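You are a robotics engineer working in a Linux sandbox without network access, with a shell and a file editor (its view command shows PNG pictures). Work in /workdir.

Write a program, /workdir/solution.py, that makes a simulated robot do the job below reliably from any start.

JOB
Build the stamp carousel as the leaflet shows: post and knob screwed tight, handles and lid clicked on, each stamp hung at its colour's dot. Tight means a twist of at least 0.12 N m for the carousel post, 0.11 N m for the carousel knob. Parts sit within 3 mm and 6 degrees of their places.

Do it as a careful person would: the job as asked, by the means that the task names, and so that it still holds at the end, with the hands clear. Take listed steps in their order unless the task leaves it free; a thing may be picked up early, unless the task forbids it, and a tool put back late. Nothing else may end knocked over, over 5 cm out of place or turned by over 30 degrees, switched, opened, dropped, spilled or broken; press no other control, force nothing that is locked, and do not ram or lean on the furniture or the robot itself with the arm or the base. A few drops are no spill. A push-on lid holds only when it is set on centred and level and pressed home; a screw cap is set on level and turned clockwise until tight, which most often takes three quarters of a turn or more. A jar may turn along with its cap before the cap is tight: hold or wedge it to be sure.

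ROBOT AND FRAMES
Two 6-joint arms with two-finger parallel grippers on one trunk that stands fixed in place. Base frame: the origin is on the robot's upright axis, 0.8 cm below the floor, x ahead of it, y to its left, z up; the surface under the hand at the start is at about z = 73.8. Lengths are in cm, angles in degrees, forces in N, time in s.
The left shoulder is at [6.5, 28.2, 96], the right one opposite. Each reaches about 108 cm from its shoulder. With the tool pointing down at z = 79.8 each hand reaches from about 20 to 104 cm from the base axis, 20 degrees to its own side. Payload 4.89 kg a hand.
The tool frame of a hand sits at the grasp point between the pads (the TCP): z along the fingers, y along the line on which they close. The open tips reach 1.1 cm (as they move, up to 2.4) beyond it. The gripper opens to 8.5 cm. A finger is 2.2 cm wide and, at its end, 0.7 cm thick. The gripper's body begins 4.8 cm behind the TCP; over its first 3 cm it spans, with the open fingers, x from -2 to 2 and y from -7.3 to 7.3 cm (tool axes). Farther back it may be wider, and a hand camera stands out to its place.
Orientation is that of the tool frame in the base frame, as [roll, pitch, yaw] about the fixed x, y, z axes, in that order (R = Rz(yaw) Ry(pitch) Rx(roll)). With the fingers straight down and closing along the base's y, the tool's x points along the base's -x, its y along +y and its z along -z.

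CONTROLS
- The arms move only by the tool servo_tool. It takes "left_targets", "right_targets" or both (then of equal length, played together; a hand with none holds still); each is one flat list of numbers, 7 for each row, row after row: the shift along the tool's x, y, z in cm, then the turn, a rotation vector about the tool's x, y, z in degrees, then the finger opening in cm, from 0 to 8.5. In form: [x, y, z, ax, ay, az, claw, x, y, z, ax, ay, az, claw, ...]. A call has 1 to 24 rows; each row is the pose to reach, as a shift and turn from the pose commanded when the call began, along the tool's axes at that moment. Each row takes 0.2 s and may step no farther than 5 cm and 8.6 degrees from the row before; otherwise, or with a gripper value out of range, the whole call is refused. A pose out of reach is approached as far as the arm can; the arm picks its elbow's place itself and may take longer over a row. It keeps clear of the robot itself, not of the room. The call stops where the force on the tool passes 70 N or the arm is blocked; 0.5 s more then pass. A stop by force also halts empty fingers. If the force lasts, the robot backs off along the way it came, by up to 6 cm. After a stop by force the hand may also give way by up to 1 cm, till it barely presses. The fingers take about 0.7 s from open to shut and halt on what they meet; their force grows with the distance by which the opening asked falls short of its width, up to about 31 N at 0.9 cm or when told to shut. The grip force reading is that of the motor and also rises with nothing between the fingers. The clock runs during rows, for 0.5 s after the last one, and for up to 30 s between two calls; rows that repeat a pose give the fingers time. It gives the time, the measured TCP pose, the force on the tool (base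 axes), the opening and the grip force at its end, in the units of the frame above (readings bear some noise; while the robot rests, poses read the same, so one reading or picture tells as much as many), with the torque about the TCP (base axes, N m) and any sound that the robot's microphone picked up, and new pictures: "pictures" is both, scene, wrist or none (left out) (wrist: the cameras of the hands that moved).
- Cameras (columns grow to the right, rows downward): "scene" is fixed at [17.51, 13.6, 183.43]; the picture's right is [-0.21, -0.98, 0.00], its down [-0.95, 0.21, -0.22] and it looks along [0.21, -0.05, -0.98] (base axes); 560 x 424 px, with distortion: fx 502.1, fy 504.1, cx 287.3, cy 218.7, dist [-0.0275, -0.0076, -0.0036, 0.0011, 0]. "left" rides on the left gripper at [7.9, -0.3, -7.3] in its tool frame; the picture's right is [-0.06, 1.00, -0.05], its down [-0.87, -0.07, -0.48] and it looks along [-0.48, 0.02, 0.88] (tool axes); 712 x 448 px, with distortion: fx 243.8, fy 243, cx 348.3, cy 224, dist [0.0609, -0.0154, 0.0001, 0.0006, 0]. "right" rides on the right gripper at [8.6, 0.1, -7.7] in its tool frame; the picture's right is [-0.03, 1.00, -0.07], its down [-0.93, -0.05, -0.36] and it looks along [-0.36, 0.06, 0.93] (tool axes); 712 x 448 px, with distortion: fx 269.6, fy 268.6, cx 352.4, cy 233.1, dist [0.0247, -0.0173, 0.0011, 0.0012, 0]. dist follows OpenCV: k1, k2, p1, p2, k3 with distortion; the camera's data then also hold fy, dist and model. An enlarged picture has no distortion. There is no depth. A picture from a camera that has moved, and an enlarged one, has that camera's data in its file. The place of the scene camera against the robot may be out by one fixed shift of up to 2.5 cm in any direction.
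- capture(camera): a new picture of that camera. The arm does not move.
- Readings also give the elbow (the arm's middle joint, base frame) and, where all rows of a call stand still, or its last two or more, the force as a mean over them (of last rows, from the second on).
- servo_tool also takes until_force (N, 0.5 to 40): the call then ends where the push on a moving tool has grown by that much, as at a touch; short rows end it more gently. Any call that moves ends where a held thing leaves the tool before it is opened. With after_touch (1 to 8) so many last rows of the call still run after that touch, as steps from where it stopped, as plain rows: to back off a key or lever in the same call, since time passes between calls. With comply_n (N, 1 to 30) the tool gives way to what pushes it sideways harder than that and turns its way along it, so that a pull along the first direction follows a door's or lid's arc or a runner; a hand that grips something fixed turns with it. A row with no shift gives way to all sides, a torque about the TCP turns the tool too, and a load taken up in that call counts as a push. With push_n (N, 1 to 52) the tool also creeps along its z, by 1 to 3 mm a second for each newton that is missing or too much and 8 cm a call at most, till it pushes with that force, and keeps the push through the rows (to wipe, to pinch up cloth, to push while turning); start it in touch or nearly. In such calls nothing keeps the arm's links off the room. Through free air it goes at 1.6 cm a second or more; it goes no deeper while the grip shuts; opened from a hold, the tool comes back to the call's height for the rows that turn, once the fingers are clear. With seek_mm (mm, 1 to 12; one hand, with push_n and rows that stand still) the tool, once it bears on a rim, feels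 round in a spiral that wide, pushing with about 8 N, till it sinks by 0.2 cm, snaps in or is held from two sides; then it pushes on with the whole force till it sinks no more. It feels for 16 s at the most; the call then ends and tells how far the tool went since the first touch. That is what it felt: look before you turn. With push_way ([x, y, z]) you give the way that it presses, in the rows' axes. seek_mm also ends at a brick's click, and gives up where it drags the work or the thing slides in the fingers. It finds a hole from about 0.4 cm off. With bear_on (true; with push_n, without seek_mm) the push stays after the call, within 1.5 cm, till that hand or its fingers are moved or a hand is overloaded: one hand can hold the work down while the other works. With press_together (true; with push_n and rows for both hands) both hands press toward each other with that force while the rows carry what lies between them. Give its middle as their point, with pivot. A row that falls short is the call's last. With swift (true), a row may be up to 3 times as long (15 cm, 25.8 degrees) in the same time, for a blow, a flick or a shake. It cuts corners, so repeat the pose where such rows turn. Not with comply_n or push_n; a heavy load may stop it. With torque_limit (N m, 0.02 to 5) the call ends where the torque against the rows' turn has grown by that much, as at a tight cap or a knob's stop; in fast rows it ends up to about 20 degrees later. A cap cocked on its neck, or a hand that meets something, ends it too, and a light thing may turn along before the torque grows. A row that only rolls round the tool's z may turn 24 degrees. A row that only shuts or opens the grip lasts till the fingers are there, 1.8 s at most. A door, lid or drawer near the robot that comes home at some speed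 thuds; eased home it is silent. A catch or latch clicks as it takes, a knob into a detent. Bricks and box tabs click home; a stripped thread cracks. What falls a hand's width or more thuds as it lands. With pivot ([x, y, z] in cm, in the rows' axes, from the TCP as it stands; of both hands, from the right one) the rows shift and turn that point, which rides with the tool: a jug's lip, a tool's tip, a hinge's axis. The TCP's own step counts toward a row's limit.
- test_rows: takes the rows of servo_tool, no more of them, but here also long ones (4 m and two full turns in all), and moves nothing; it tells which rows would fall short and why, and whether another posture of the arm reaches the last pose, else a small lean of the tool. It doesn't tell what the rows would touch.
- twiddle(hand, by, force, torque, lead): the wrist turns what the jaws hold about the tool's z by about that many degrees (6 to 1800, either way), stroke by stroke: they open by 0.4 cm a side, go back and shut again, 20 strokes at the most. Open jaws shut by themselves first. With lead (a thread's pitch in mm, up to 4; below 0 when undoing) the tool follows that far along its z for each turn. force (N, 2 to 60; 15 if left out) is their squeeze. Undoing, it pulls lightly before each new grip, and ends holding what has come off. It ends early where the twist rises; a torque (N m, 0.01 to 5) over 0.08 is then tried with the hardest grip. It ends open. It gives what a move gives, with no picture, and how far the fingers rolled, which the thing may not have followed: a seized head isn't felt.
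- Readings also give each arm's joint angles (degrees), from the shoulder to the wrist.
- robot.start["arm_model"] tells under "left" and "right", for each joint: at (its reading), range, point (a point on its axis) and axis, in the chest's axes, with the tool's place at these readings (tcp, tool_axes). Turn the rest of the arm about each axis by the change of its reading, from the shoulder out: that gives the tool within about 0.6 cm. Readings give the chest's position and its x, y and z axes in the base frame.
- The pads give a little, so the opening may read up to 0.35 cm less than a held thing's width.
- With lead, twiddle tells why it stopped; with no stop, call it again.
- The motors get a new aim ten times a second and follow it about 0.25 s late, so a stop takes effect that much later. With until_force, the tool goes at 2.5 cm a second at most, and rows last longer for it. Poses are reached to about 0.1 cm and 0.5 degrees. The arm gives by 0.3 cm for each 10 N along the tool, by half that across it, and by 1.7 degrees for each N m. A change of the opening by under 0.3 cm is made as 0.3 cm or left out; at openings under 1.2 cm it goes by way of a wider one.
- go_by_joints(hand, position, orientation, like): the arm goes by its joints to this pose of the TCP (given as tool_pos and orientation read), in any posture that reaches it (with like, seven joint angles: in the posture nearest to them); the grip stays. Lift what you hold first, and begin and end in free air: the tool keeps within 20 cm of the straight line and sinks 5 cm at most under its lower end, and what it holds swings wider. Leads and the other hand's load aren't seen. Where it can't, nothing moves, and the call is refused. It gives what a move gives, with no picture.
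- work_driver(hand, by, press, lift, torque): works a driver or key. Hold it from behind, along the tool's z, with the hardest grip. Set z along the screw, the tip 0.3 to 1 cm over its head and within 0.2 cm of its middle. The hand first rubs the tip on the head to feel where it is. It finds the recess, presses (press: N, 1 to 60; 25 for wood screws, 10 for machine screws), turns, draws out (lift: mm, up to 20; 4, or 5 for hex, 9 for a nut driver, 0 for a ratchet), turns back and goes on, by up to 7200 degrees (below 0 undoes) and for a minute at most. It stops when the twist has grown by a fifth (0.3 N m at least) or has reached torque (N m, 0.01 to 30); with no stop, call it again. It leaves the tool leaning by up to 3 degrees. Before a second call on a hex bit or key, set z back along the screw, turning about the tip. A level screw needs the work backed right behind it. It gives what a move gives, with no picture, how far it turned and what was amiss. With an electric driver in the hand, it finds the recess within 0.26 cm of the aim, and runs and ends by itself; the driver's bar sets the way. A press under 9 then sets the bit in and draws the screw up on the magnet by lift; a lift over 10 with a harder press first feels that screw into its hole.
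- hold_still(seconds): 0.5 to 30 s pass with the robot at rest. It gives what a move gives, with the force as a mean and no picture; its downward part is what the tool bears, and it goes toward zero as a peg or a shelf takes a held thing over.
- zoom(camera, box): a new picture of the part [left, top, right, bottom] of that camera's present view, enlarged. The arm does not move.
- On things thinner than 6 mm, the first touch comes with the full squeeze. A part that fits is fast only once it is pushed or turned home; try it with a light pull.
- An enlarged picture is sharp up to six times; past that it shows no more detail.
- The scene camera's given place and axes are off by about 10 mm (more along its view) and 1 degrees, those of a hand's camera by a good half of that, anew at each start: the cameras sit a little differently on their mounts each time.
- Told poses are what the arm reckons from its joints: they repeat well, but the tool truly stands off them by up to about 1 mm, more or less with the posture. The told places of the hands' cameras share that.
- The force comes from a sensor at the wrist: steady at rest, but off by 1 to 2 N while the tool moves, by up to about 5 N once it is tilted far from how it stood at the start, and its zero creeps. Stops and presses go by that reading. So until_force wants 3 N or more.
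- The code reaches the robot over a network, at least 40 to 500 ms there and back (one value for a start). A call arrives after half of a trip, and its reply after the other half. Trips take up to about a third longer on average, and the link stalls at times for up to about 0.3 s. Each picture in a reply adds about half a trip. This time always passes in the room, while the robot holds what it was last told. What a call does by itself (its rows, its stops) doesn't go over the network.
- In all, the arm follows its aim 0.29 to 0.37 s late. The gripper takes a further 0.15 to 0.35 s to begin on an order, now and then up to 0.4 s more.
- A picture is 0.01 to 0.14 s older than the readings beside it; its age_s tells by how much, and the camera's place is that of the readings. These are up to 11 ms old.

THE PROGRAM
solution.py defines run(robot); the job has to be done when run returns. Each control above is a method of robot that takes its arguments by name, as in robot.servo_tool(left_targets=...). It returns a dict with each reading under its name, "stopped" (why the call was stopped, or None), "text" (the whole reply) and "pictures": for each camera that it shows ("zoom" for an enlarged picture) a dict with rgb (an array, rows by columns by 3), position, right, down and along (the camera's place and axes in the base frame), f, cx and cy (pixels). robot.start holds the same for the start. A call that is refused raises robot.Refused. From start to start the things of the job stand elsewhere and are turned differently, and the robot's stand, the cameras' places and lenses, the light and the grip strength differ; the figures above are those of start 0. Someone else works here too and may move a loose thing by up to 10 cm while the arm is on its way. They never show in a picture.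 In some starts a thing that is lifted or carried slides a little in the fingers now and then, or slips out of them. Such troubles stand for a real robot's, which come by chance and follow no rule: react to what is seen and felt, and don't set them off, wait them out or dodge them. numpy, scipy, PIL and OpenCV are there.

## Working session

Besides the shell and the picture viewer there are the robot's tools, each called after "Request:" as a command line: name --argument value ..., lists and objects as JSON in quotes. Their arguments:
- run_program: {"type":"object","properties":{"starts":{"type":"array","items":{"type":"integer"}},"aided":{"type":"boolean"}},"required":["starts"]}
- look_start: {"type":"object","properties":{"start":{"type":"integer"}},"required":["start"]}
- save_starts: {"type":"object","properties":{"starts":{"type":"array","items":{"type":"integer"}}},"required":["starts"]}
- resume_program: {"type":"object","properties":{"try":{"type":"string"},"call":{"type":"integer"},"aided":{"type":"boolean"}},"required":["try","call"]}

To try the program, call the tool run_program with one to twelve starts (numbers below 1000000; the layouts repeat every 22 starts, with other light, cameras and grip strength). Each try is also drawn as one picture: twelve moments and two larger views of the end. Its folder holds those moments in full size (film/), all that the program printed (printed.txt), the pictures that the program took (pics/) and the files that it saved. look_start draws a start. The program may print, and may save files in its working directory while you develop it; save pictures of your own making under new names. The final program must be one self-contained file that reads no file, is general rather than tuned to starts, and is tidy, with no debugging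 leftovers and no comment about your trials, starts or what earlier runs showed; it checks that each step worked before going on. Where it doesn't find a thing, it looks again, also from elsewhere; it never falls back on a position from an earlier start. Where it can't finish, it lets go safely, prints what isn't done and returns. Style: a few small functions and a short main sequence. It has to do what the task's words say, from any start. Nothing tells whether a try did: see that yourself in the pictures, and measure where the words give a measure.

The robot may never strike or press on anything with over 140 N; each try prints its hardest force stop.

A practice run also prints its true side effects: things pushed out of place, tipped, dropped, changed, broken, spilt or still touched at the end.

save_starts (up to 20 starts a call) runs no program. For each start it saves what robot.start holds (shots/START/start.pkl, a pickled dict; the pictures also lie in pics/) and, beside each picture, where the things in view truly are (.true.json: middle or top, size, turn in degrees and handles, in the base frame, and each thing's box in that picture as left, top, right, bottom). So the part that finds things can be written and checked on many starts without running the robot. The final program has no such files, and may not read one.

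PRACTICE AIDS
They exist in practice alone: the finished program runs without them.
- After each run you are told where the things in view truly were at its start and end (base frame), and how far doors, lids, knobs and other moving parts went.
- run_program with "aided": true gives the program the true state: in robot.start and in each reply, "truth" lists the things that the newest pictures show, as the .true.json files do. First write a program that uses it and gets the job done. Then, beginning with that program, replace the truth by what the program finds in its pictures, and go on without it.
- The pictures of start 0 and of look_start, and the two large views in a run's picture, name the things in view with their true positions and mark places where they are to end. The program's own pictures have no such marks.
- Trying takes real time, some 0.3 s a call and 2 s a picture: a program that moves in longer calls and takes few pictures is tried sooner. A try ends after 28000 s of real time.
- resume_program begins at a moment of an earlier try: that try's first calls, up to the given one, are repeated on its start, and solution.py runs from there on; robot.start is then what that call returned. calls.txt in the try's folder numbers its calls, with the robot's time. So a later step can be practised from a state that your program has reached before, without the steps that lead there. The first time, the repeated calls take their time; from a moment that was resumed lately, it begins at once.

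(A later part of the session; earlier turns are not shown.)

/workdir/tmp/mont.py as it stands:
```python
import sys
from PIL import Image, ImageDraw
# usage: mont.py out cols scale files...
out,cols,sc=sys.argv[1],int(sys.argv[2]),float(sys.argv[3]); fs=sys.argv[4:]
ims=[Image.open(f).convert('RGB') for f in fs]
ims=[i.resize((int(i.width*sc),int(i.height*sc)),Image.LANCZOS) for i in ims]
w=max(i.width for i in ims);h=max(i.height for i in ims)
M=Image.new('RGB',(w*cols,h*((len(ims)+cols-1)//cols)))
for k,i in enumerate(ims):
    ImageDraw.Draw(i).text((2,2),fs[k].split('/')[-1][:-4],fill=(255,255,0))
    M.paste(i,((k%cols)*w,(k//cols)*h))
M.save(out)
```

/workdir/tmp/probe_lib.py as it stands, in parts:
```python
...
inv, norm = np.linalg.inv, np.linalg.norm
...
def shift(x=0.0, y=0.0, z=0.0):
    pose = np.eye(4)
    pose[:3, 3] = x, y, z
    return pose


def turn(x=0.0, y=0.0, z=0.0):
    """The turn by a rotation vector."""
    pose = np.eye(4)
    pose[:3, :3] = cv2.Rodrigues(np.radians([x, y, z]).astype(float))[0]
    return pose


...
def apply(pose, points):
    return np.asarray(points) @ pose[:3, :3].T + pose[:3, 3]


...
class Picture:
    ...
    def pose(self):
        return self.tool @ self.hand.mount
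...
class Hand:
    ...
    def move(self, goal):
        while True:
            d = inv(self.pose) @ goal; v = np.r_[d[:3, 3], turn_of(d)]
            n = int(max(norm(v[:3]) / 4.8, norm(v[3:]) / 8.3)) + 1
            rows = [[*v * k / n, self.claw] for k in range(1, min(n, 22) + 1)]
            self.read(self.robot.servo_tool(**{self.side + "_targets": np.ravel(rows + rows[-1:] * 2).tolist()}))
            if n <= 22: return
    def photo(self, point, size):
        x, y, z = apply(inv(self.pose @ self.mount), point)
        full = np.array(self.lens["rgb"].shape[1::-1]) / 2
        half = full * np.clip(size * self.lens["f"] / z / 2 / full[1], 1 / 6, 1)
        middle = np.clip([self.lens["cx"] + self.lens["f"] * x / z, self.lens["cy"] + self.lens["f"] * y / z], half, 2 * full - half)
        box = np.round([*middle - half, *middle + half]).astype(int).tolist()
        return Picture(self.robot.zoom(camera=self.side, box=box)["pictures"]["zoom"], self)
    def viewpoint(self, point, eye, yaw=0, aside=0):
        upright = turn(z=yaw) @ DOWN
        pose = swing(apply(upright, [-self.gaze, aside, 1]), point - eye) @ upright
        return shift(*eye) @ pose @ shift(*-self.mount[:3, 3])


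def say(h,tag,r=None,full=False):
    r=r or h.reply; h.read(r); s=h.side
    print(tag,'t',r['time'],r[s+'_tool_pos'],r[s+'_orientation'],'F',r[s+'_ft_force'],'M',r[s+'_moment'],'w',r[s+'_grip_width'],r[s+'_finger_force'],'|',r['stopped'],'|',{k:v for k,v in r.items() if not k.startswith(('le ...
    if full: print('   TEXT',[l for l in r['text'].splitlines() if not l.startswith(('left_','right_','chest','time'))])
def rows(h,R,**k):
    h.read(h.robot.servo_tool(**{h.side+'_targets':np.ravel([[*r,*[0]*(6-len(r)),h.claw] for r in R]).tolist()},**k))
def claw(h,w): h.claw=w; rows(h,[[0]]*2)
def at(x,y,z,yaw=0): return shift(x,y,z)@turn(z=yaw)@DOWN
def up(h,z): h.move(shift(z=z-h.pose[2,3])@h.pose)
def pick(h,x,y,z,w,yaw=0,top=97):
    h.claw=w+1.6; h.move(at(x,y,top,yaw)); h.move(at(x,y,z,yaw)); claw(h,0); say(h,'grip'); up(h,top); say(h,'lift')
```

View /workdir/tmp/a.png

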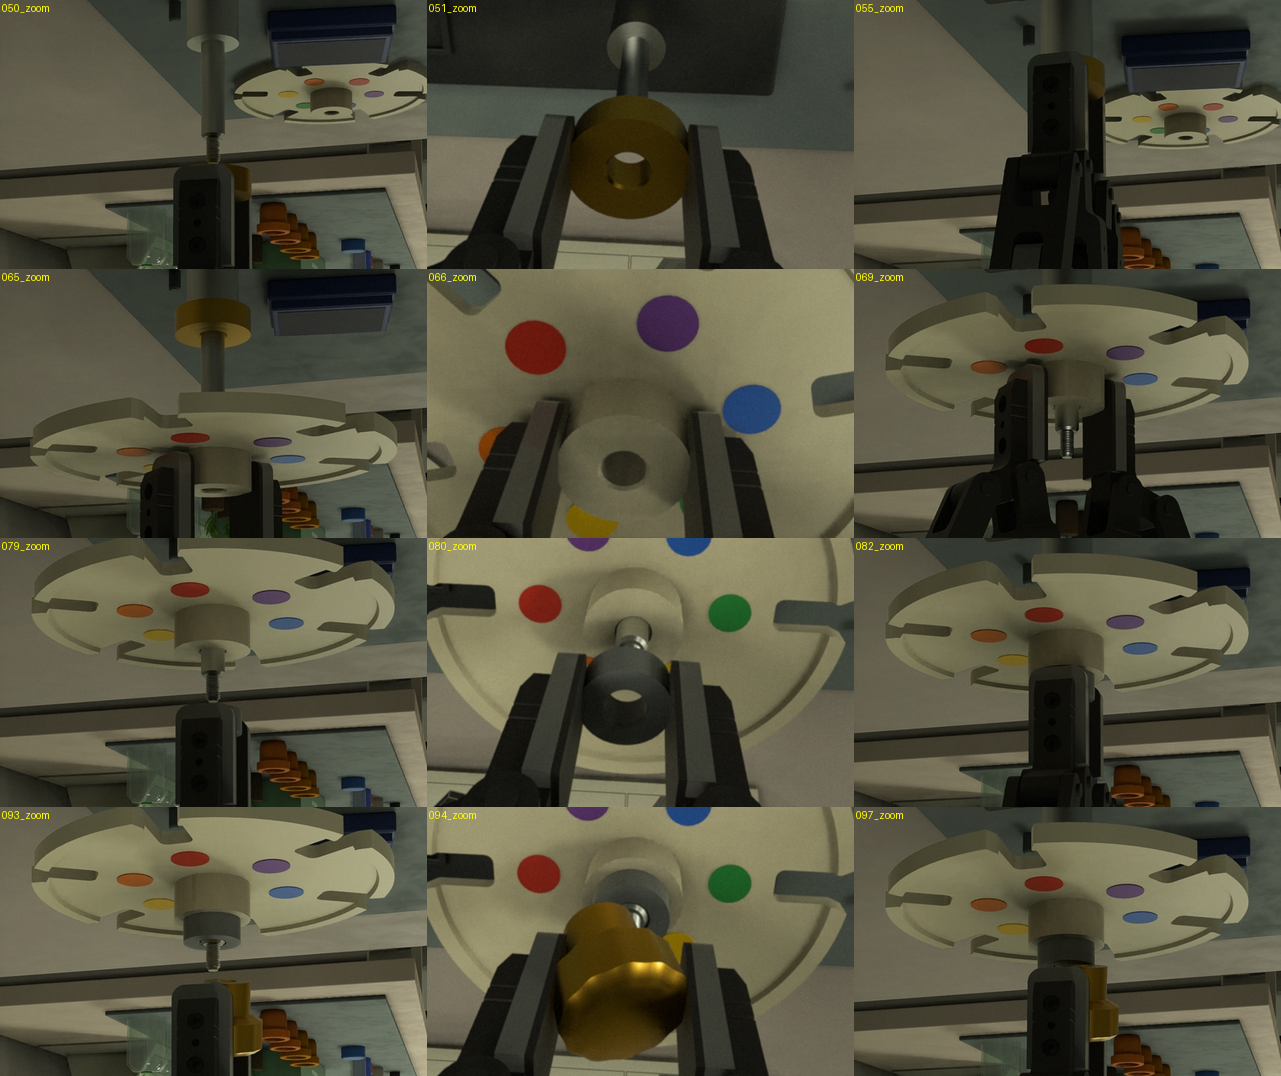

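```bash
cd /workdir && grep -n "" runs/012_start5/calls.txt | sed -n 58,76p | cut -c1-80; cat > tmp/t.py <<'E'
def tr(r,n): return [(t['centre'],t['yaw'],t['tilt']) for t in r.get('truth',[]) if n in t['name']]
def run(robot):
    L,R=Hand(robot,'left'),Hand(robot,'right')
    K=np.array([47.543,8.422,75.4])
    R.move(R.viewpoint(K,K+[-6,-28,18],75)); R.photo(K,7)
    up(L,97)
    for z,w in ((3.0,4.35),(3.0,3.6),(3.5,4.35)):
        L.claw=w; L.move(at(*K[:2],90)); L.move(at(*K[:2],74.03+z)); say(L,'down'); R.photo(K,7); L.photo(K,6); print(tr(robot.capture(camera='left'),'knob'))
        claw(L,0); say(L,'grip'); L.photo(K,6); print(tr(robot.capture(camera='left'),'knob'))
        up(L,84); print(tr(robot.capture(camera='left'),'knob'));L.photo(K+[0,0,7],6); L.move(at(*K[:2],74.05+z)); claw(L,w)
E
cat tmp/probe_lib.py tmp/t.py > solution.py
```

```text
58:58 207.3 s servo_tool
59:59 209.2 s servo_tool
60:60 211.5 s servo_tool
61:61 213.3 s servo_tool
62:62 215.0 s servo_tool
63:63 215.2 s zoom
64:64 215.5 s zoom
65:65 221.0 s servo_tool
66:66 221.2 s zoom
67:67 223.0 s servo_tool
68:68 224.8 s servo_tool
69:69 226.9 s servo_tool
70:70 229.2 s servo_tool
71:71 230.8 s servo_tool
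72:72 233.1 s servo_tool
73:73 235.1 s servo_tool
74:74 236.8 s servo_tool
75:75 237.0 s zoom
76:76 237.3 s zoom
```

Request:
resume_program --try "012_start5" --call 68 --aided true

```text
start 5: the program ran to its end; ended at 273 s after 48 calls; force stops 0; side effects: the hand isn't clear of sc knob; picture: runs/013_start5/film.png
truly, at the start (base frame, cm): brass bearing middle [47.2, 29.3, 74.5], turned 74.0 degrees; slotted disc middle [59.4, 47.9, 75.0], turned -134.0 degrees; grey collar middle [51.7, 11.8, 74.5], turned -33.0 degrees; red stamp block middle [49.7, -6.7, 75.2], turned -9.0 degrees; orange stamp block middle [42.5, -1.7, 75.2], turned -133.0 degrees; yellow stamp block middle [53.8, -31.2, 74.7], turned 89.0 degrees; green stamp block middle [53.5, -15.8, 75.2], turned -119.0 degrees; blue stamp block middle [43.1, -10.0, 75.2], turned 84.0 degrees; purple stamp block middle [41.4, -26.9, 75.2], turned -177.0 degrees; small ink pad middle [58.3, 36.1, 74.9], turned -97.0 degrees; carousel post middle [65.8, 29.3, 79.6], turned 40.0 degrees; carousel knob middle [47.5, 8.4, 75.4], turned -133.0 degrees; stamp handle middle [73.2, -6.1, 74.9], turned -3.0 degrees; stamp handle middle [67.3, -14.9, 75.1], turned 1.0 degrees; stamp handle middle [79.3, -21.0, 74.5], turned 34.0 degrees; stamp handle middle [64.4, -8.7, 75.1], turned 29.0 degrees
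truly, at the end (base frame, cm): slotted disc middle [61.3, 18.1, 83.6], turned -88.0 degrees; grey collar middle [61.3, 18.1, 85.0], turned -33.0 degrees; red stamp block middle [49.7, -6.7, 75.2], turned -9.0 degrees; orange stamp block middle [42.5, -1.7, 75.2], turned -133.0 degrees; green stamp block middle [53.5, -15.9, 75.2], turned -119.0 degrees; blue stamp block middle [43.1, -10.0, 75.2], turned 84.0 degrees; purple stamp block middle [41.4, -26.9, 75.2], turned -177.0 degrees; small ink pad middle [58.3, 36.1, 74.9], turned -97.0 degrees; carousel post middle [61.2, 18.1, 81.0], turned -16.0 degrees; carousel knob middle [46.7, 8.5, 75.4], turned -124.0 degrees; stamp handle middle [73.2, -6.3, 74.9], turned -38.0 degrees; stamp handle middle [67.3, -15.1, 75.1], turned -64.0 degrees; stamp handle middle [79.3, -21.0, 74.5], turned 34.0 degrees; stamp handle middle [64.6, -9.0, 75.1], turned -44.0 degrees; stamp handle middle [63.4, -14.7, 75.1], turned -30.0 degrees; stamp handle middle [62.0, -19.8, 76.7], turned 88.0 degrees
down t 238.8 [47.61, 8.41, 77.07] [-179.8, 0.2, -179.7] F [-0.1, -1.0, 0.3] M [0.08, -0.03, 0.01] w 4.31 0.4 | None | {}
[([46.9, 7.6, 75.4], -129.0, 0)]
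grip t 242.0 [47.62, 8.41, 77.08] [-179.8, 0.2, -179.7] F [0.2, 0.0, 0.4] M [0.05, 0.0, 0.0] w 2.83 34.8 | None | {}
[([46.9, 8.3, 75.5], -126.0, 7)]
[([46.9, 8.3, 82.4], -126.0, 7)]
down t 251.8 [47.49, 8.42, 76.99] [-179.8, 0.1, -179.8] F [-0.2, 0.0, 0.2] M [0.02, -0.03, -0.01] w 3.56 0.0 | None | {}
[([46.8, 8.2, 75.4], -126.0, 0)]
grip t 254.4 [47.5, 8.42, 77.01] [-179.9, 0.1, 179.7] F [-0.2, -0.4, 0.6] M [0.1, -0.04, 0.01] w 2.72 34.8 | None | {}
[([46.8, 8.4, 75.4], -124.0, 1)]
[([46.8, 8.4, 82.4], -124.0, 1)]
down t 264.3 [47.58, 8.41, 77.45] [-179.8, 0.1, -179.7] F [0.0, -0.5, 0.2] M [0.06, 0.01, 0.0] w 4.4 0.1 | None | {}
[([46.8, 8.4, 75.4], -124.0, 0)]
grip t 266.9 [47.59, 8.41, 77.48] [-179.8, 0.1, -179.7] F [0.3, -0.2, 0.1] M [0.01, 0.04, 0.0] w 2.77 34.6 | None | {}
[([46.8, 8.4, 75.4], -124.0, 0)]
[([46.8, 8.4, 82.0], -124.0, 0)]
```

```bash
cd /workdir && python3 tmp/mont.py tmp/a.png 4 0.45 $(ls runs/013_start5/pics/*zoom.png | tail -12)
```

```text
(no output)
```

View /workdir/tmp/a.png

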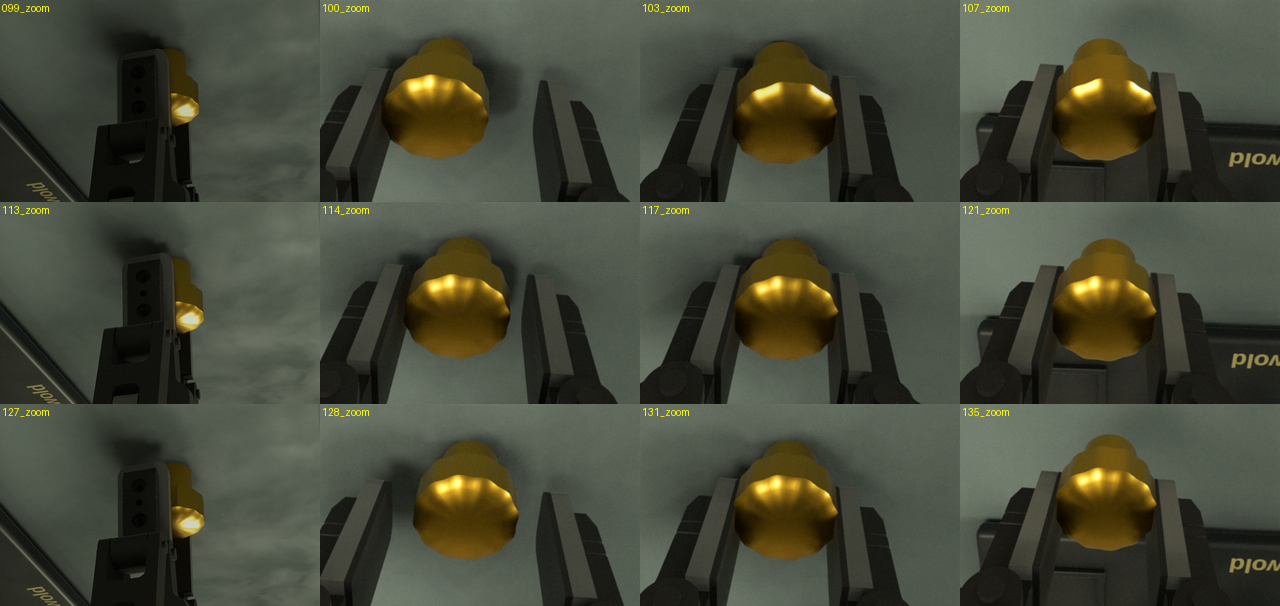

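```bash
cd /workdir && ls runs/013_start5/pics/*zoom.png | head -3; python3 tmp/mont.py tmp/a.png 2 0.6 $(ls runs/013_start5/pics/*zoom.png | tail -13 | head -2)
```

```text
runs/013_start5/pics/094_zoom.png
runs/013_start5/pics/099_zoom.png
runs/013_start5/pics/100_zoom.png
```

View /workdir/tmp/a.png

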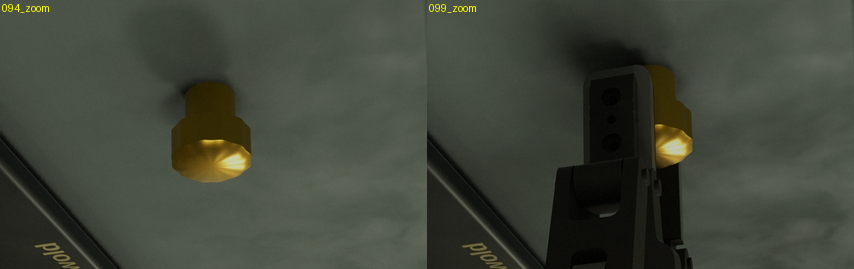

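```bash
cd /workdir && tail -1 runs/013_start5/calls.txt
sed -i "s/k not in('text','time','stopped','pictures','truth')/k not in('text','time','pictures','truth') and not k.startswith('stopped')/; s/'|',r\['stopped'\]/'|',(r['stopped'] or '')[:90]/" tmp/probe_lib.py
cat > tmp/t.py <<'E'
def tr(r,n): return [(t['centre'],t['yaw'],t['tilt']) for t in r.get('truth',[]) if n in t['name']]
def run(robot):
    L,R=Hand(robot,'left'),Hand(robot,'right')
    S=np.array([61.275,18.06,75.37])
    up(L,84); R.move(R.viewpoint(S+[0,0,5],S+[-8,-34,20],75))
    pick(L,46.75,8.45,74.03+3.0,2.75,0,90); up(L,97)
    h=L; h.move(at(*S[:2],97)); h.move(at(*S[:2],S[2]+14.6))
    rows(h,[[0,0,1.9*k/23] for k in range(1,24)],until_force=4); say(h,'touch 88.42'); R.photo(S+[0,0,9],8)
    for i in range(8):
        r=robot.twiddle(hand='left',by=480,force=20,torque=.2,lead=1.0); say(L,'tw',r); print(tr(robot.capture(camera='left'),'knob'),tr(robot.capture(camera='left'),'disc'))
        if r['stopped']: break
    claw(L,0); o=[]
    for i in range(8):
        rows(L,[[0,0,0,0,0,2]]*3); o.append((round(L.reply['left_orientation'][2],1),L.reply['left_moment'][2]))
        if o[-1][1]>.25: break
    print(o); say(L,'e')
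    claw(L,4); up(L,97); R.photo(S+[0,0,5],14)
    r=robot.capture(camera='left'); print(tr(r,'knob'),tr(r,'disc'),tr(r,'post'))
E
cat tmp/probe_lib.py tmp/t.py > solution.py
```

```text
116 273.0 s servo_tool
```

Request:
resume_program --try "013_start5" --call 116 --aided true

```text
start 5: the program ran to its end; ended at 463 s after 37 calls; force stops 0; side effects: none; picture: runs/014_start5/film.png
truly, at the start (base frame, cm): brass bearing middle [47.2, 29.3, 74.5], turned 74.0 degrees; slotted disc middle [59.4, 47.9, 75.0], turned -134.0 degrees; grey collar middle [51.7, 11.8, 74.5], turned -33.0 degrees; red stamp block middle [49.7, -6.7, 75.2], turned -9.0 degrees; orange stamp block middle [42.5, -1.7, 75.2], turned -133.0 degrees; yellow stamp block middle [53.8, -31.2, 74.7], turned 89.0 degrees; green stamp block middle [53.5, -15.8, 75.2], turned -119.0 degrees; blue stamp block middle [43.1, -10.0, 75.2], turned 84.0 degrees; purple stamp block middle [41.4, -26.9, 75.2], turned -177.0 degrees; small ink pad middle [58.3, 36.1, 74.9], turned -97.0 degrees; carousel post middle [65.8, 29.3, 79.6], turned 40.0 degrees; carousel knob middle [47.5, 8.4, 75.4], turned -133.0 degrees; stamp handle middle [73.2, -6.1, 74.9], turned -3.0 degrees; stamp handle middle [67.3, -14.9, 75.1], turned 1.0 degrees; stamp handle middle [79.3, -21.0, 74.5], turned 34.0 degrees; stamp handle middle [64.4, -8.7, 75.1], turned 29.0 degrees
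truly, at the end (base frame, cm): slotted disc middle [61.3, 18.1, 83.6], turned -93.0 degrees; grey collar middle [61.2, 18.0, 85.0], turned -38.0 degrees; red stamp block middle [49.7, -6.7, 75.2], turned -9.0 degrees; orange stamp block middle [42.5, -1.7, 75.2], turned -133.0 degrees; yellow stamp block middle [53.8, -31.2, 74.7], turned 89.0 degrees; green stamp block middle [53.5, -15.9, 75.2], turned -119.0 degrees; blue stamp block middle [43.1, -10.0, 75.2], turned 84.0 degrees; purple stamp block middle [41.4, -26.9, 75.2], turned -177.0 degrees; small ink pad middle [58.3, 36.1, 74.9], turned -97.0 degrees; carousel post middle [61.2, 18.1, 81.0], turned -21.0 degrees; carousel knob middle [61.2, 18.1, 86.9], turned -144.0 degrees; stamp handle middle [73.2, -6.3, 74.9], turned -38.0 degrees; stamp handle middle [67.3, -15.1, 75.1], turned -64.0 degrees; stamp handle middle [79.3, -21.0, 74.5], turned 34.0 degrees; stamp handle middle [64.6, -9.0, 75.1], turned -44.0 degrees; stamp handle middle [63.4, -14.7, 75.1], turned -30.0 degrees
grip t 287.1 [46.78, 8.44, 77.01] [-179.8, 0.1, -179.8] F [-0.4, -0.2, 0.5] M [0.07, -0.02, 0.02] w 2.77 34.3 |  | {}
lift t 289.0 [46.8, 8.43, 90.0] [-179.8, 0.1, -179.8] F [-0.2, -0.4, -0.8] M [0.04, -0.05, -0.03] w 2.77 35.2 |  | {}
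touch 88.42 t 297.6 [61.31, 18.07, 89.03] [-179.9, -0.1, 179.7] F [1.9, 0.0, 0.8] M [0.13, 0.01, 0.02] w 2.77 34.8 | stopped in row 13 (left hand): the force on the tool changed by as much as was asked; the  | {}
tw t 330.1 [61.24, 18.1, 88.97] [-179.5, -0.2, 60.0] F [0.0, -0.3, 0.0] M [0.04, 0.0, -0.01] w 4.12 0.0 |  | {'fingers rolled': 480.0, 'strokes': 4}
[([61.2, 18.1, 87.3], 116.0, 0)] [([61.3, 18.1, 83.6], -88.0, 0)]
tw t 370.5 [61.22, 18.06, 88.94] [179.4, -0.7, 120.2] F [0.0, -0.3, 0.2] M [0.07, -0.01, 0.0] w 4.12 0.1 |  | {'fingers rolled': 480.0, 'strokes': 4}
[([61.2, 18.1, 87.2], -4.0, 0)] [([61.3, 18.1, 83.6], -88.0, 0)]
tw t 413.7 [61.35, 18.07, 88.95] [179.2, 0.1, -179.8] F [-0.3, 0.0, -0.6] M [0.02, -0.08, -0.02] w 4.12 0.0 |  | {'fingers rolled': 480.0, 'strokes': 5}
[([61.2, 18.1, 87.0], -123.0, 0)] [([61.2, 18.1, 83.6], -88.0, 0)]
tw t 452.6 [61.22, 18.06, 88.94] [179.2, -0.5, 156.4] F [0.1, -0.3, -0.2] M [0.04, 0.03, -0.01] w 4.12 0.0 | the twist at the wrist rose to the torque asked for | {'fingers rolled': 364.0, 'strokes': 5}
[([61.2, 18.1, 86.9], -141.0, 0)] [([61.3, 18.1, 83.6], -93.0, 0)]
[(154.7, 0.18), (152.8, 0.19), (151.0, 0.37)]
e t 459.4 [61.22, 18.07, 88.95] [179.3, -0.4, 151.0] F [-0.4, -0.5, -0.4] M [0.0, -0.06, 0.37] w 2.8 34.9 |  | {}
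[([61.2, 18.1, 86.9], -144.0, 0)] [([61.3, 18.1, 83.6], -93.0, 0)] [([61.2, 18.1, 81.0], -21.0, 0)]
```

```bash
cd /workdir && tail -1 runs/014_start5/calls.txt
cat > tmp/t.py <<'E'
def tr(r,n): return [(t['centre'],t['yaw'],t['tilt']) for t in r.get('truth',[]) if n in t['name']]
def run(robot):
    L,R=Hand(robot,'left'),Hand(robot,'right')
    S=np.array([61.275,18.06,75.37]); G=np.array([53.505,-15.866,74.03])
    up(R,105); R.move(at(62,-22,100)); up(L,105); L.move(L.viewpoint(G+[0,0,3],G+[-16,30,22],-65))
    pick(R,61.98,-19.835,74.03+5.4,2.2,-28.4,88)
    R.move(at(*G[:2],88,-28.4)); R.move(at(*G[:2],74.03+5.4+3,-28.4)); L.photo(G+[0,0,4],9); R.photo(G+[0,0,4],9)
    rows(R,[[0,0,1.6*k/23] for k in range(1,24)],until_force=4); say(R,'touch 81.12'); L.photo(G+[0,0,4],9)
    for f in (8,15,25,35,48):
        rows(R,[[0]]*8,push_n=f); say(R,'push %d'%f); L.photo(G+[0,0,4],9)
    up(R,92); say(R,'lift'); L.photo(G+[0,0,12],12); R.photo(G+[0,0,14],10); print(tr(robot.capture(camera='left'),'green'))
    L.move(L.viewpoint(S+[0,6,7],S+[-12,36,18],-75))
    a=87; out=lambda r,z:at(*apply(shift(*S)@turn(z=a),[r,0,z]),a+180+(-28.4+118.4-90))
    zt=7.3+.47-3.19+5.4
    up(R,100); R.move(out(10,24)); R.move(out(10,zt+.7)); L.photo(S+[0,6,7],14); R.photo(S+[0,7,8],10)
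    rows(R,[list(inv(R.pose)[:3,:3]@apply(turn(z=a),[-5*k/23,0,0])) for k in range(1,24)],until_force=3); say(R,'in'); print(norm(R.pose[:2,3]-S[:2]))
    R.move(out(5.4,zt+.6)); rows(R,[[0,0,.8*k/12] for k in range(1,13)],until_force=3); say(R,'down %.2f'%(S[2]+zt)); claw(R,3.2); up(R,100)
    L.photo(S+[0,6,7],14); r=robot.capture(camera='left'); print(tr(r,'green'),tr(r,'disc'),tr(r,'handle'))
E
cat tmp/probe_lib.py tmp/t.py > solution.py
```

```text
153 463.2 s capture
```

Request:
resume_program --try "014_start5" --call 153 --aided true

```text
start 5: the program ran to its end; ended at 537 s after 47 calls; force stops 0; side effects: none; picture: runs/015_start5/film.png
truly, at the start (base frame, cm): brass bearing middle [47.2, 29.3, 74.5], turned 74.0 degrees; slotted disc middle [59.4, 47.9, 75.0], turned -134.0 degrees; grey collar middle [51.7, 11.8, 74.5], turned -33.0 degrees; red stamp block middle [49.7, -6.7, 75.2], turned -9.0 degrees; orange stamp block middle [42.5, -1.7, 75.2], turned -133.0 degrees; yellow stamp block middle [53.8, -31.2, 74.7], turned 89.0 degrees; green stamp block middle [53.5, -15.8, 75.2], turned -119.0 degrees; blue stamp block middle [43.1, -10.0, 75.2], turned 84.0 degrees; purple stamp block middle [41.4, -26.9, 75.2], turned -177.0 degrees; small ink pad middle [58.3, 36.1, 74.9], turned -97.0 degrees; carousel post middle [65.8, 29.3, 79.6], turned 40.0 degrees; carousel knob middle [47.5, 8.4, 75.4], turned -133.0 degrees; stamp handle middle [73.2, -6.1, 74.9], turned -3.0 degrees; stamp handle middle [67.3, -14.9, 75.1], turned 1.0 degrees; stamp handle middle [79.3, -21.0, 74.5], turned 34.0 degrees; stamp handle middle [64.4, -8.7, 75.1], turned 29.0 degrees
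truly, at the end (base frame, cm): slotted disc middle [61.2, 18.0, 83.6], turned -92.0 degrees; grey collar middle [61.2, 18.0, 85.0], turned -37.0 degrees; red stamp block middle [49.7, -6.7, 75.2], turned -9.0 degrees; orange stamp block middle [42.5, -1.7, 75.2], turned -133.0 degrees; yellow stamp block middle [53.8, -31.2, 74.7], turned 89.0 degrees; green stamp block middle [53.5, -15.8, 75.2], turned -116.0 degrees; blue stamp block middle [43.1, -10.0, 75.2], turned 84.0 degrees; purple stamp block middle [41.4, -26.9, 75.2], turned -177.0 degrees; small ink pad middle [58.3, 36.1, 74.9], turned -97.0 degrees; carousel post middle [61.2, 18.1, 81.0], turned -21.0 degrees; carousel knob middle [61.2, 18.1, 86.9], turned -144.0 degrees; stamp handle middle [67.3, -15.1, 75.1], turned -64.0 degrees; stamp handle middle [79.3, -21.0, 74.5], turned 34.0 degrees; stamp handle middle [64.6, -9.0, 75.1], turned -44.0 degrees; stamp handle middle [63.4, -14.7, 75.1], turned -30.0 degrees; stamp handle middle [56.4, 30.5, 75.1], turned -91.0 degrees
grip t 484.8 [62.02, -19.87, 79.46] [179.9, 0.1, 151.6] F [-0.7, -0.6, 0.0] M [0.04, -0.09, 0.0] w 2.24 34.8 |  | {}
lift t 486.4 [62.04, -19.85, 88.02] [179.9, 0.1, 151.6] F [-0.6, -0.4, -0.8] M [0.03, -0.09, -0.01] w 2.24 34.9 |  | {}
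touch 81.12 t 495.0 [53.5, -15.84, 81.27] [-179.9, -0.1, 151.6] F [0.0, -0.4, 0.6] M [0.04, -0.02, 0.0] w 2.24 34.9 | stopped in row 20 (right hand): the force on the tool changed by as much as was asked; the | {}
push 8 t 497.8 [53.59, -15.86, 81.13] [180.0, 0.1, 151.6] F [-0.3, -0.8, 8.9] M [0.02, 0.01, 0.01] w 2.24 34.6 |  | {'heard': 'snap'}
push 15 t 500.6 [53.63, -15.82, 81.11] [180.0, 0.1, 151.6] F [-1.0, -1.0, 13.8] M [0.02, 0.02, 0.01] w 2.24 34.8 |  | {}
push 25 t 503.3 [53.66, -15.8, 80.49] [179.8, 0.3, 151.6] F [-0.9, -0.9, 20.1] M [0.03, -0.05, 0.01] w 2.21 34.8 |  | {}
push 35 t 506.1 [53.61, -15.79, 78.41] [179.8, 0.2, 151.6] F [0.3, 0.2, 18.9] M [0.01, 0.01, -0.01] w 2.32 31.9 |  | {}
push 48 t 508.8 [53.65, -15.78, 78.05] [179.9, 0.2, 151.6] F [-5.3, -3.1, 46.5] M [-0.02, 0.27, 0.01] w 2.24 32.5 |  | {}
lift t 511.0 [53.55, -15.81, 90.04] [-179.9, -0.1, 151.6] F [-0.2, -0.5, -1.0] M [0.05, -0.02, -0.02] w 2.24 31.6 |  | {'heard': 'pop'}
[([53.5, -15.8, 75.2], -116.0, 0)]
in t 527.8 [61.5, 23.04, 86.05] [-179.7, -0.2, 87.3] F [-0.1, 0.4, -0.6] M [-0.09, 0.0, 0.02] w 2.27 32.0 |  | {}
4.985080240076383
down 85.35 t 532.3 [61.57, 23.44, 85.45] [179.7, 0.2, 86.7] F [-0.3, -0.1, 0.5] M [0.0, -0.04, 0.0] w 2.27 32.7 | stopped in row 12 (right hand): the force on the tool changed by as much as was asked; the | {}
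[([53.5, -15.8, 75.2], -116.0, 0)] [([61.2, 18.0, 83.6], -92.0, 0)] [([73.2, -6.3, 74.9], -38.0, 75), ([67.3, -15.1, 75.1], -64.0, 85), ([79.3, -21.0, 74.5], 34.0, 84), ([64.6, -9.0, 75.1], -44.0, 84), ([63.4, -14.7, 75.1], -30.0, 84)]
```

```bash
cd /workdir && python3 tmp/mont.py tmp/a.png 4 0.45 $(ls runs/015_start5/pics/*zoom.png | tail -14); cut -c1-230 runs/015_start5/printed.txt | head -5
```

```text
grip t 484.8 [62.02, -19.87, 79.46] [179.9, 0.1, 151.6] F [-0.7, -0.6, 0.0] M [0.04, -0.09, 0.0] w 2.24 34.8 |  | {}
lift t 486.4 [62.04, -19.85, 88.02] [179.9, 0.1, 151.6] F [-0.6, -0.4, -0.8] M [0.03, -0.09, -0.01] w 2.24 34.9 |  | {}
touch 81.12 t 495.0 [53.5, -15.84, 81.27] [-179.9, -0.1, 151.6] F [0.0, -0.4, 0.6] M [0.04, -0.02, 0.0] w 2.24 34.9 | stopped in row 20 (right hand): the force on the tool changed by as much as was asked; the | {}
push 8 t 497.8 [53.59, -15.86, 81.13] [180.0, 0.1, 151.6] F [-0.3, -0.8, 8.9] M [0.02, 0.01, 0.01] w 2.24 34.6 |  | {'heard': 'snap'}
push 15 t 500.6 [53.63, -15.82, 81.11] [180.0, 0.1, 151.6] F [-1.0, -1.0, 13.8] M [0.02, 0.02, 0.01] w 2.24 34.8 |  | {}
```

View /workdir/tmp/a.png

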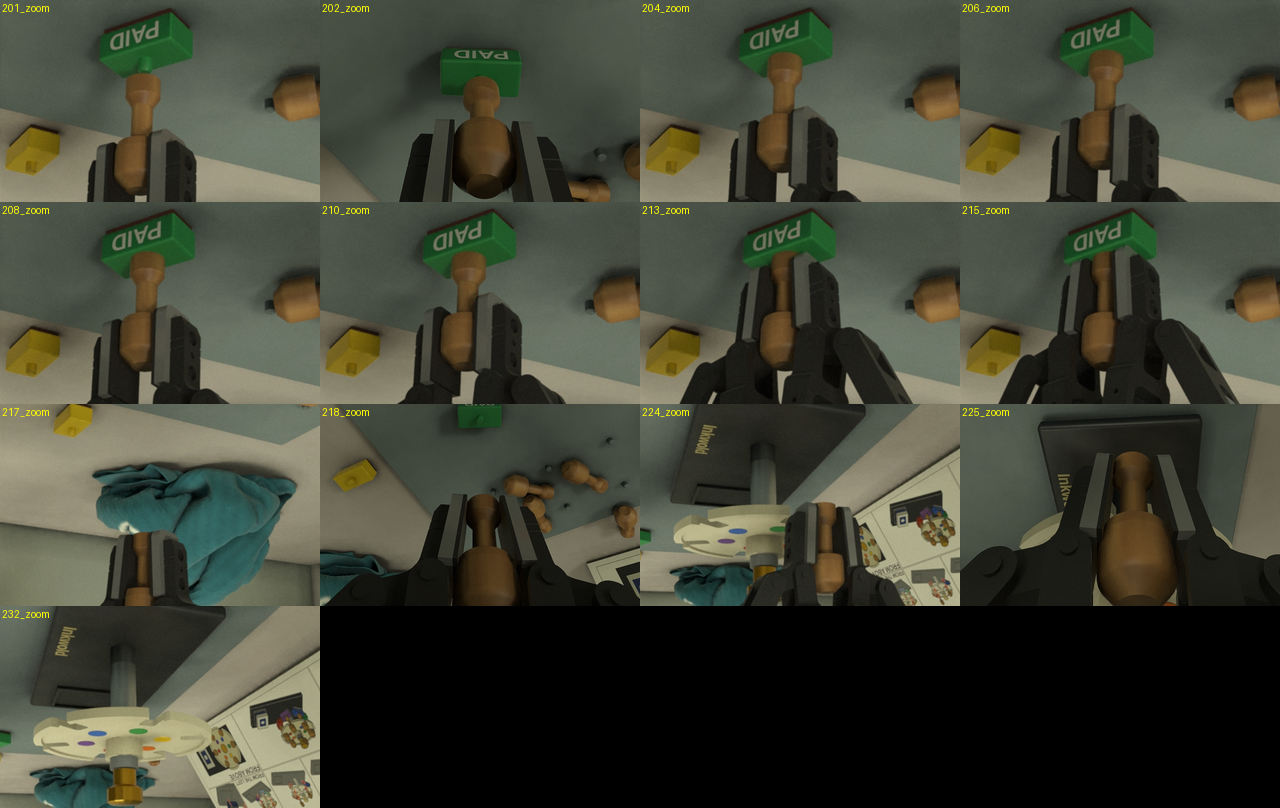

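```bash
cd /workdir && grep -n "497.8" runs/015_start5/calls.txt
cat > tmp/t.py <<'E'
def tr(r,n): return [(t['centre'],t['yaw'],t['tilt']) for t in r.get('truth',[]) if n in t['name']]
def run(robot):
    L,R=Hand(robot,'left'),Hand(robot,'right'); R.claw=0
    S=np.array([61.275,18.06,75.37]); G=np.array([53.505,-15.866,74.03])
    up(R,92); say(R,'lift'); R.photo(G+[0,0,14],10)
    L.move(L.viewpoint(S+[0,6,7],S+[-12,36,18],-75))
    a=87; out=lambda r,z:at(*apply(shift(*S)@turn(z=a),[r,0,z]),a+180)
    zt=7.3+.47-3.19+5.4
    up(R,100); R.move(out(10,24)); R.move(out(10,zt+.7)); L.photo(S+[0,6,7],14); R.photo(S+[0,7,8],10)
    rows(R,[list(inv(R.pose)[:3,:3]@apply(turn(z=a),[-5*k/23,0,0])) for k in range(1,24)],until_force=3); say(R,'in'); print(norm(R.pose[:2,3]-S[:2]))
    R.move(out(5.4,zt+.6)); rows(R,[[0,0,.8*k/12] for k in range(1,13)],until_force=3); say(R,'down %.2f'%(S[2]+zt)); claw(R,3.2); up(R,100)
    L.photo(S+[0,6,7],14); r=robot.capture(camera='left'); print(tr(r,'green'),tr(r,'disc'),tr(r,'handle')[-1:])
    F=np.array([61.748,5.878,75.37])
    R.move(R.viewpoint(F,F+[-8,-30,22],75)); up(L,103)
    pick(L,58.285,36.056,74.03+2.1+.55,4.85,-96.8+90,100); L.photo(L.pose[:3,3]-[0,0,2],9)
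    L.move(at(*F[:2],100,-87.8)); L.move(at(*F[:2],F[2]+2.65+1.2,-87.8)); R.photo(F,10)
    rows(L,[[0,0,1.5*k/23] for k in range(1,24)],until_force=4); say(L,'pad %.2f'%(F[2]+2.65)); claw(L,5.8); up(L,100); R.photo(F,10)
    pick(L,46.5,51.2,74.03+2.1+.25,5,79.1-90,100); L.photo(L.pose[:3,3]-[0,0,2],9)
    L.move(at(*F[:2],100,-87.8)); L.move(at(*F[:2],F[2]+2.35+2.4,-87.8)); R.photo(F,10)
    rows(L,[[0,0,1.6*k/23] for k in range(1,24)],until_force=4); say(L,'lid %.2f'%(F[2]+2.35+1.1))
    for f in (6,9,12,15):
        rows(L,[[0]]*8,push_n=f); say(L,'push %d'%f)
        if 'heard' in L.reply: break
    claw(L,6); up(L,100); R.photo(F,10); print(tr(robot.capture(camera='right'),'pad'),tr(robot.capture(camera='left'),'green'))
E
cat tmp/probe_lib.py tmp/t.py > solution.py
```

```text
174:174 497.8 s servo_tool
```

Request:
resume_program --try "015_start5" --call 174 --aided true

```text
start 5: the program ran to its end; ended at 595 s after 53 calls; force stops 0; side effects: none; picture: runs/016_start5/film.png
truly, at the start (base frame, cm): brass bearing middle [47.2, 29.3, 74.5], turned 74.0 degrees; slotted disc middle [59.4, 47.9, 75.0], turned -134.0 degrees; grey collar middle [51.7, 11.8, 74.5], turned -33.0 degrees; red stamp block middle [49.7, -6.7, 75.2], turned -9.0 degrees; orange stamp block middle [42.5, -1.7, 75.2], turned -133.0 degrees; yellow stamp block middle [53.8, -31.2, 74.7], turned 89.0 degrees; green stamp block middle [53.5, -15.8, 75.2], turned -119.0 degrees; blue stamp block middle [43.1, -10.0, 75.2], turned 84.0 degrees; purple stamp block middle [41.4, -26.9, 75.2], turned -177.0 degrees; small ink pad middle [58.3, 36.1, 74.9], turned -97.0 degrees; carousel post middle [65.8, 29.3, 79.6], turned 40.0 degrees; carousel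 knob middle [47.5, 8.4, 75.4], turned -133.0 degrees; stamp handle middle [73.2, -6.1, 74.9], turned -3.0 degrees; stamp handle middle [67.3, -14.9, 75.1], turned 1.0 degrees; stamp handle middle [79.3, -21.0, 74.5], turned 34.0 degrees; stamp handle middle [64.4, -8.7, 75.1], turned 29.0 degrees
truly, at the end (base frame, cm): slotted disc middle [61.2, 18.1, 83.6], turned -92.0 degrees; grey collar middle [61.2, 18.0, 85.0], turned -37.0 degrees; red stamp block middle [49.7, -6.7, 75.2], turned -9.0 degrees; orange stamp block middle [42.5, -1.7, 75.2], turned -133.0 degrees; yellow stamp block middle [53.8, -31.2, 74.7], turned 89.0 degrees; blue stamp block middle [43.1, -10.0, 75.2], turned 84.0 degrees; purple stamp block middle [41.4, -26.9, 75.2], turned -177.0 degrees; small ink pad middle [60.9, 5.7, 76.6], turned -178.0 degrees; carousel post middle [61.2, 18.1, 81.0], turned -21.0 degrees; carousel knob middle [61.2, 18.1, 86.9], turned -144.0 degrees; stamp handle middle [73.2, -6.3, 74.9], turned -38.0 degrees; stamp handle middle [67.3, -15.1, 75.1], turned -64.0 degrees; stamp handle middle [79.3, -21.0, 74.5], turned 34.0 degrees; stamp handle middle [64.6, -9.0, 75.1], turned -44.0 degrees; stamp handle middle [63.4, -14.8, 75.1], turned -30.0 degrees; stamp handle middle [61.5, 23.7, 82.7], turned 26.0 degrees
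lift t 505.1 [53.56, -15.85, 91.65] [-179.9, -0.1, 151.6] F [-0.2, -0.4, -1.3] M [0.06, -0.03, 0.0] w 2.24 34.7 |  | {}
in t 521.0 [61.49, 23.04, 86.1] [180.0, 0.1, 87.3] F [0.0, 0.0, -0.6] M [-0.01, 0.02, 0.0] w 2.24 35.1 |  | {}
4.984638903671961
down 85.35 t 525.3 [61.54, 23.39, 85.48] [180.0, 0.1, 86.8] F [-0.2, -0.6, 0.8] M [0.09, -0.04, 0.01] w 2.24 34.8 | stopped in row 11 (right hand): the force on the tool changed by as much as was asked; the | {}
[([61.6, 23.5, 79.4], 178.0, 0)] [([61.2, 18.0, 83.6], -93.0, 0)] [([63.4, -14.7, 75.1], -30.0, 84)]
grip t 544.8 [58.15, 35.99, 76.76] [-179.7, -0.2, 173.1] F [-0.2, -0.4, -0.1] M [0.07, -0.04, 0.0] w 4.87 34.7 |  | {}
lift t 547.0 [58.17, 35.96, 99.96] [-179.7, -0.2, 173.1] F [0.0, -0.4, -0.8] M [0.06, -0.01, 0.01] w 4.87 34.0 |  | {}
pad 78.02 t 557.2 [61.86, 5.9, 78.42] [179.9, -0.2, 92.1] F [0.3, -0.4, 0.2] M [0.06, 0.0, 0.02] w 4.87 34.8 | stopped in row 17 (left hand): the force on the tool changed by as much as was asked; the  | {}
grip t 569.4 [46.49, 51.21, 76.35] [179.9, 0.1, 168.9] F [0.2, 0.0, 0.1] M [0.0, 0.03, 0.0] w 5.04 34.7 |  | {}
lift t 571.7 [46.54, 51.25, 100.02] [179.9, 0.1, 169.0] F [0.1, -0.1, -0.9] M [0.02, 0.02, 0.01] w 5.04 33.9 |  | {}
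lid 78.82 t 579.1 [61.74, 5.96, 79.87] [179.9, 0.0, 92.3] F [0.3, -0.2, 0.0] M [-0.02, 0.03, 0.0] w 0.0 25.7 | stopped in row 7 (left hand): the force on the tool changed by as much as was asked; the c | {}
push 6 t 581.6 [61.78, 5.89, 79.89] [179.9, 0.0, 92.3] F [-1.7, 1.0, 6.0] M [0.01, 0.08, 0.0] w 0.0 24.6 |  | {}
push 9 t 584.0 [61.78, 5.89, 79.88] [179.9, 0.0, 92.3] F [-2.9, 1.5, 11.1] M [0.05, 0.11, 0.0] w 0.0 24.7 |  | {}
push 12 t 586.5 [61.79, 5.89, 79.88] [179.9, 0.0, 92.3] F [-3.2, 1.7, 10.9] M [0.02, 0.07, 0.01] w 0.0 24.7 |  | {}
push 15 t 589.0 [61.79, 5.89, 79.88] [179.8, 0.0, 92.3] F [-4.1, 2.2, 14.9] M [0.04, 0.14, 0.03] w 0.0 24.6 |  | {}
[([60.9, 5.7, 76.6], -178.0, 0)] [([61.6, 23.9, 79.5], 180.0, 5)]
```

```bash
cd /workdir && python3 tmp/mont.py tmp/a.png 4 0.45 $(ls runs/016_start5/pics/*zoom.png | tail -14)
```

```text
(no output)
```

View /workdir/tmp/a.png

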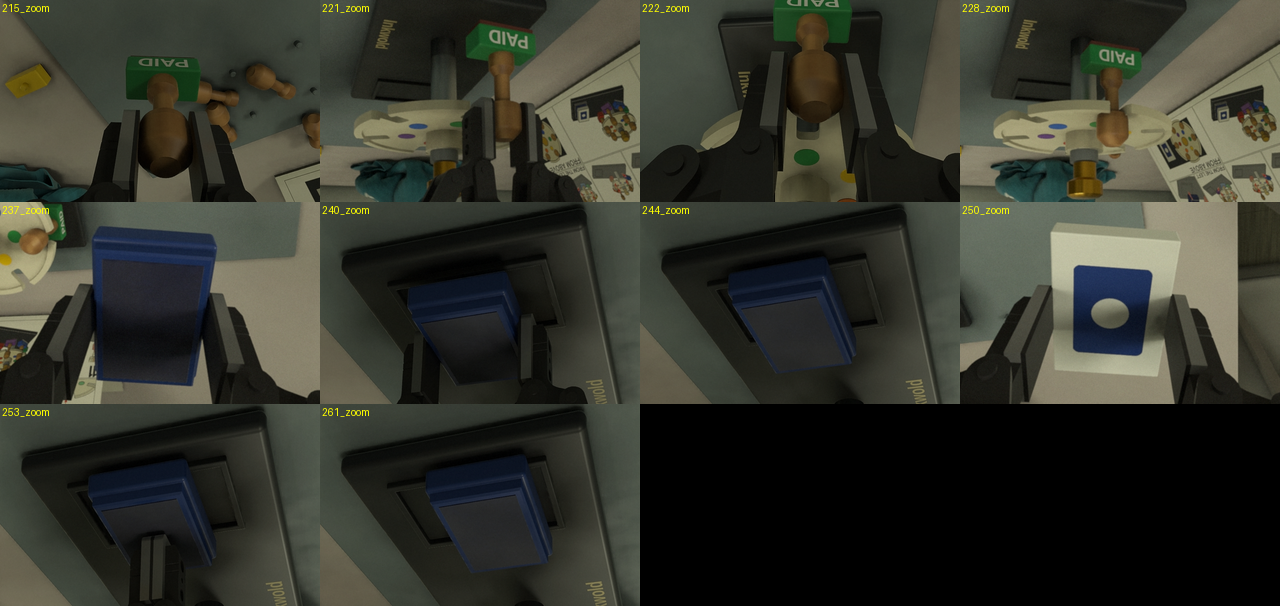

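```bash
cd /workdir && ls runs/016_start5/film; awk '$2>500' runs/016_start5/calls.txt | tr '\n' ';' | sed 's/ s servo_tool//g' | cut -c1-900; python3 tmp/mont.py tmp/a.png 2 0.8 $(ls runs/016_start5/film/* | tail -2)
```

```text
00_463s.png
01_463s.png
02_488s.png
03_488s.png
04_515s.png
05_515s.png
06_542s.png
07_542s.png
08_572s.png
09_572s.png
10_595s.png
11_595s.png
177 500.5 s hold_still;178 501.7 s hold_still;179 501.9 s capture;180 503.2 s hold_still;181 505.1;182 505.2 s zoom;183 508.4;184 510.1;185 513.0;186 514.9;187 515.1 s zoom;188 515.4 s zoom;189 521.0;190 522.4;191 525.3;192 527.0;193 529.0;194 529.2 s zoom;195 529.5 s capture;196 535.1;197 536.7;198 540.2;199 542.5;200 544.8;201 547.0;202 547.2 s zoom;203 550.6;204 552.8;205 553.0 s zoom;206 557.2;207 558.9;208 561.1;209 561.3 s zoom;210 564.7;211 566.9;212 569.4;213 571.7;214 571.9 s zoom;215 574.2;216 576.7;217 576.9 s zoom;218 579.1;219 581.6;220 584.0;221 586.5;222 589.0;223 591.4;224 593.7;225 593.9 s zoom;226 594.2 s capture;227 594.5 s capture;
```

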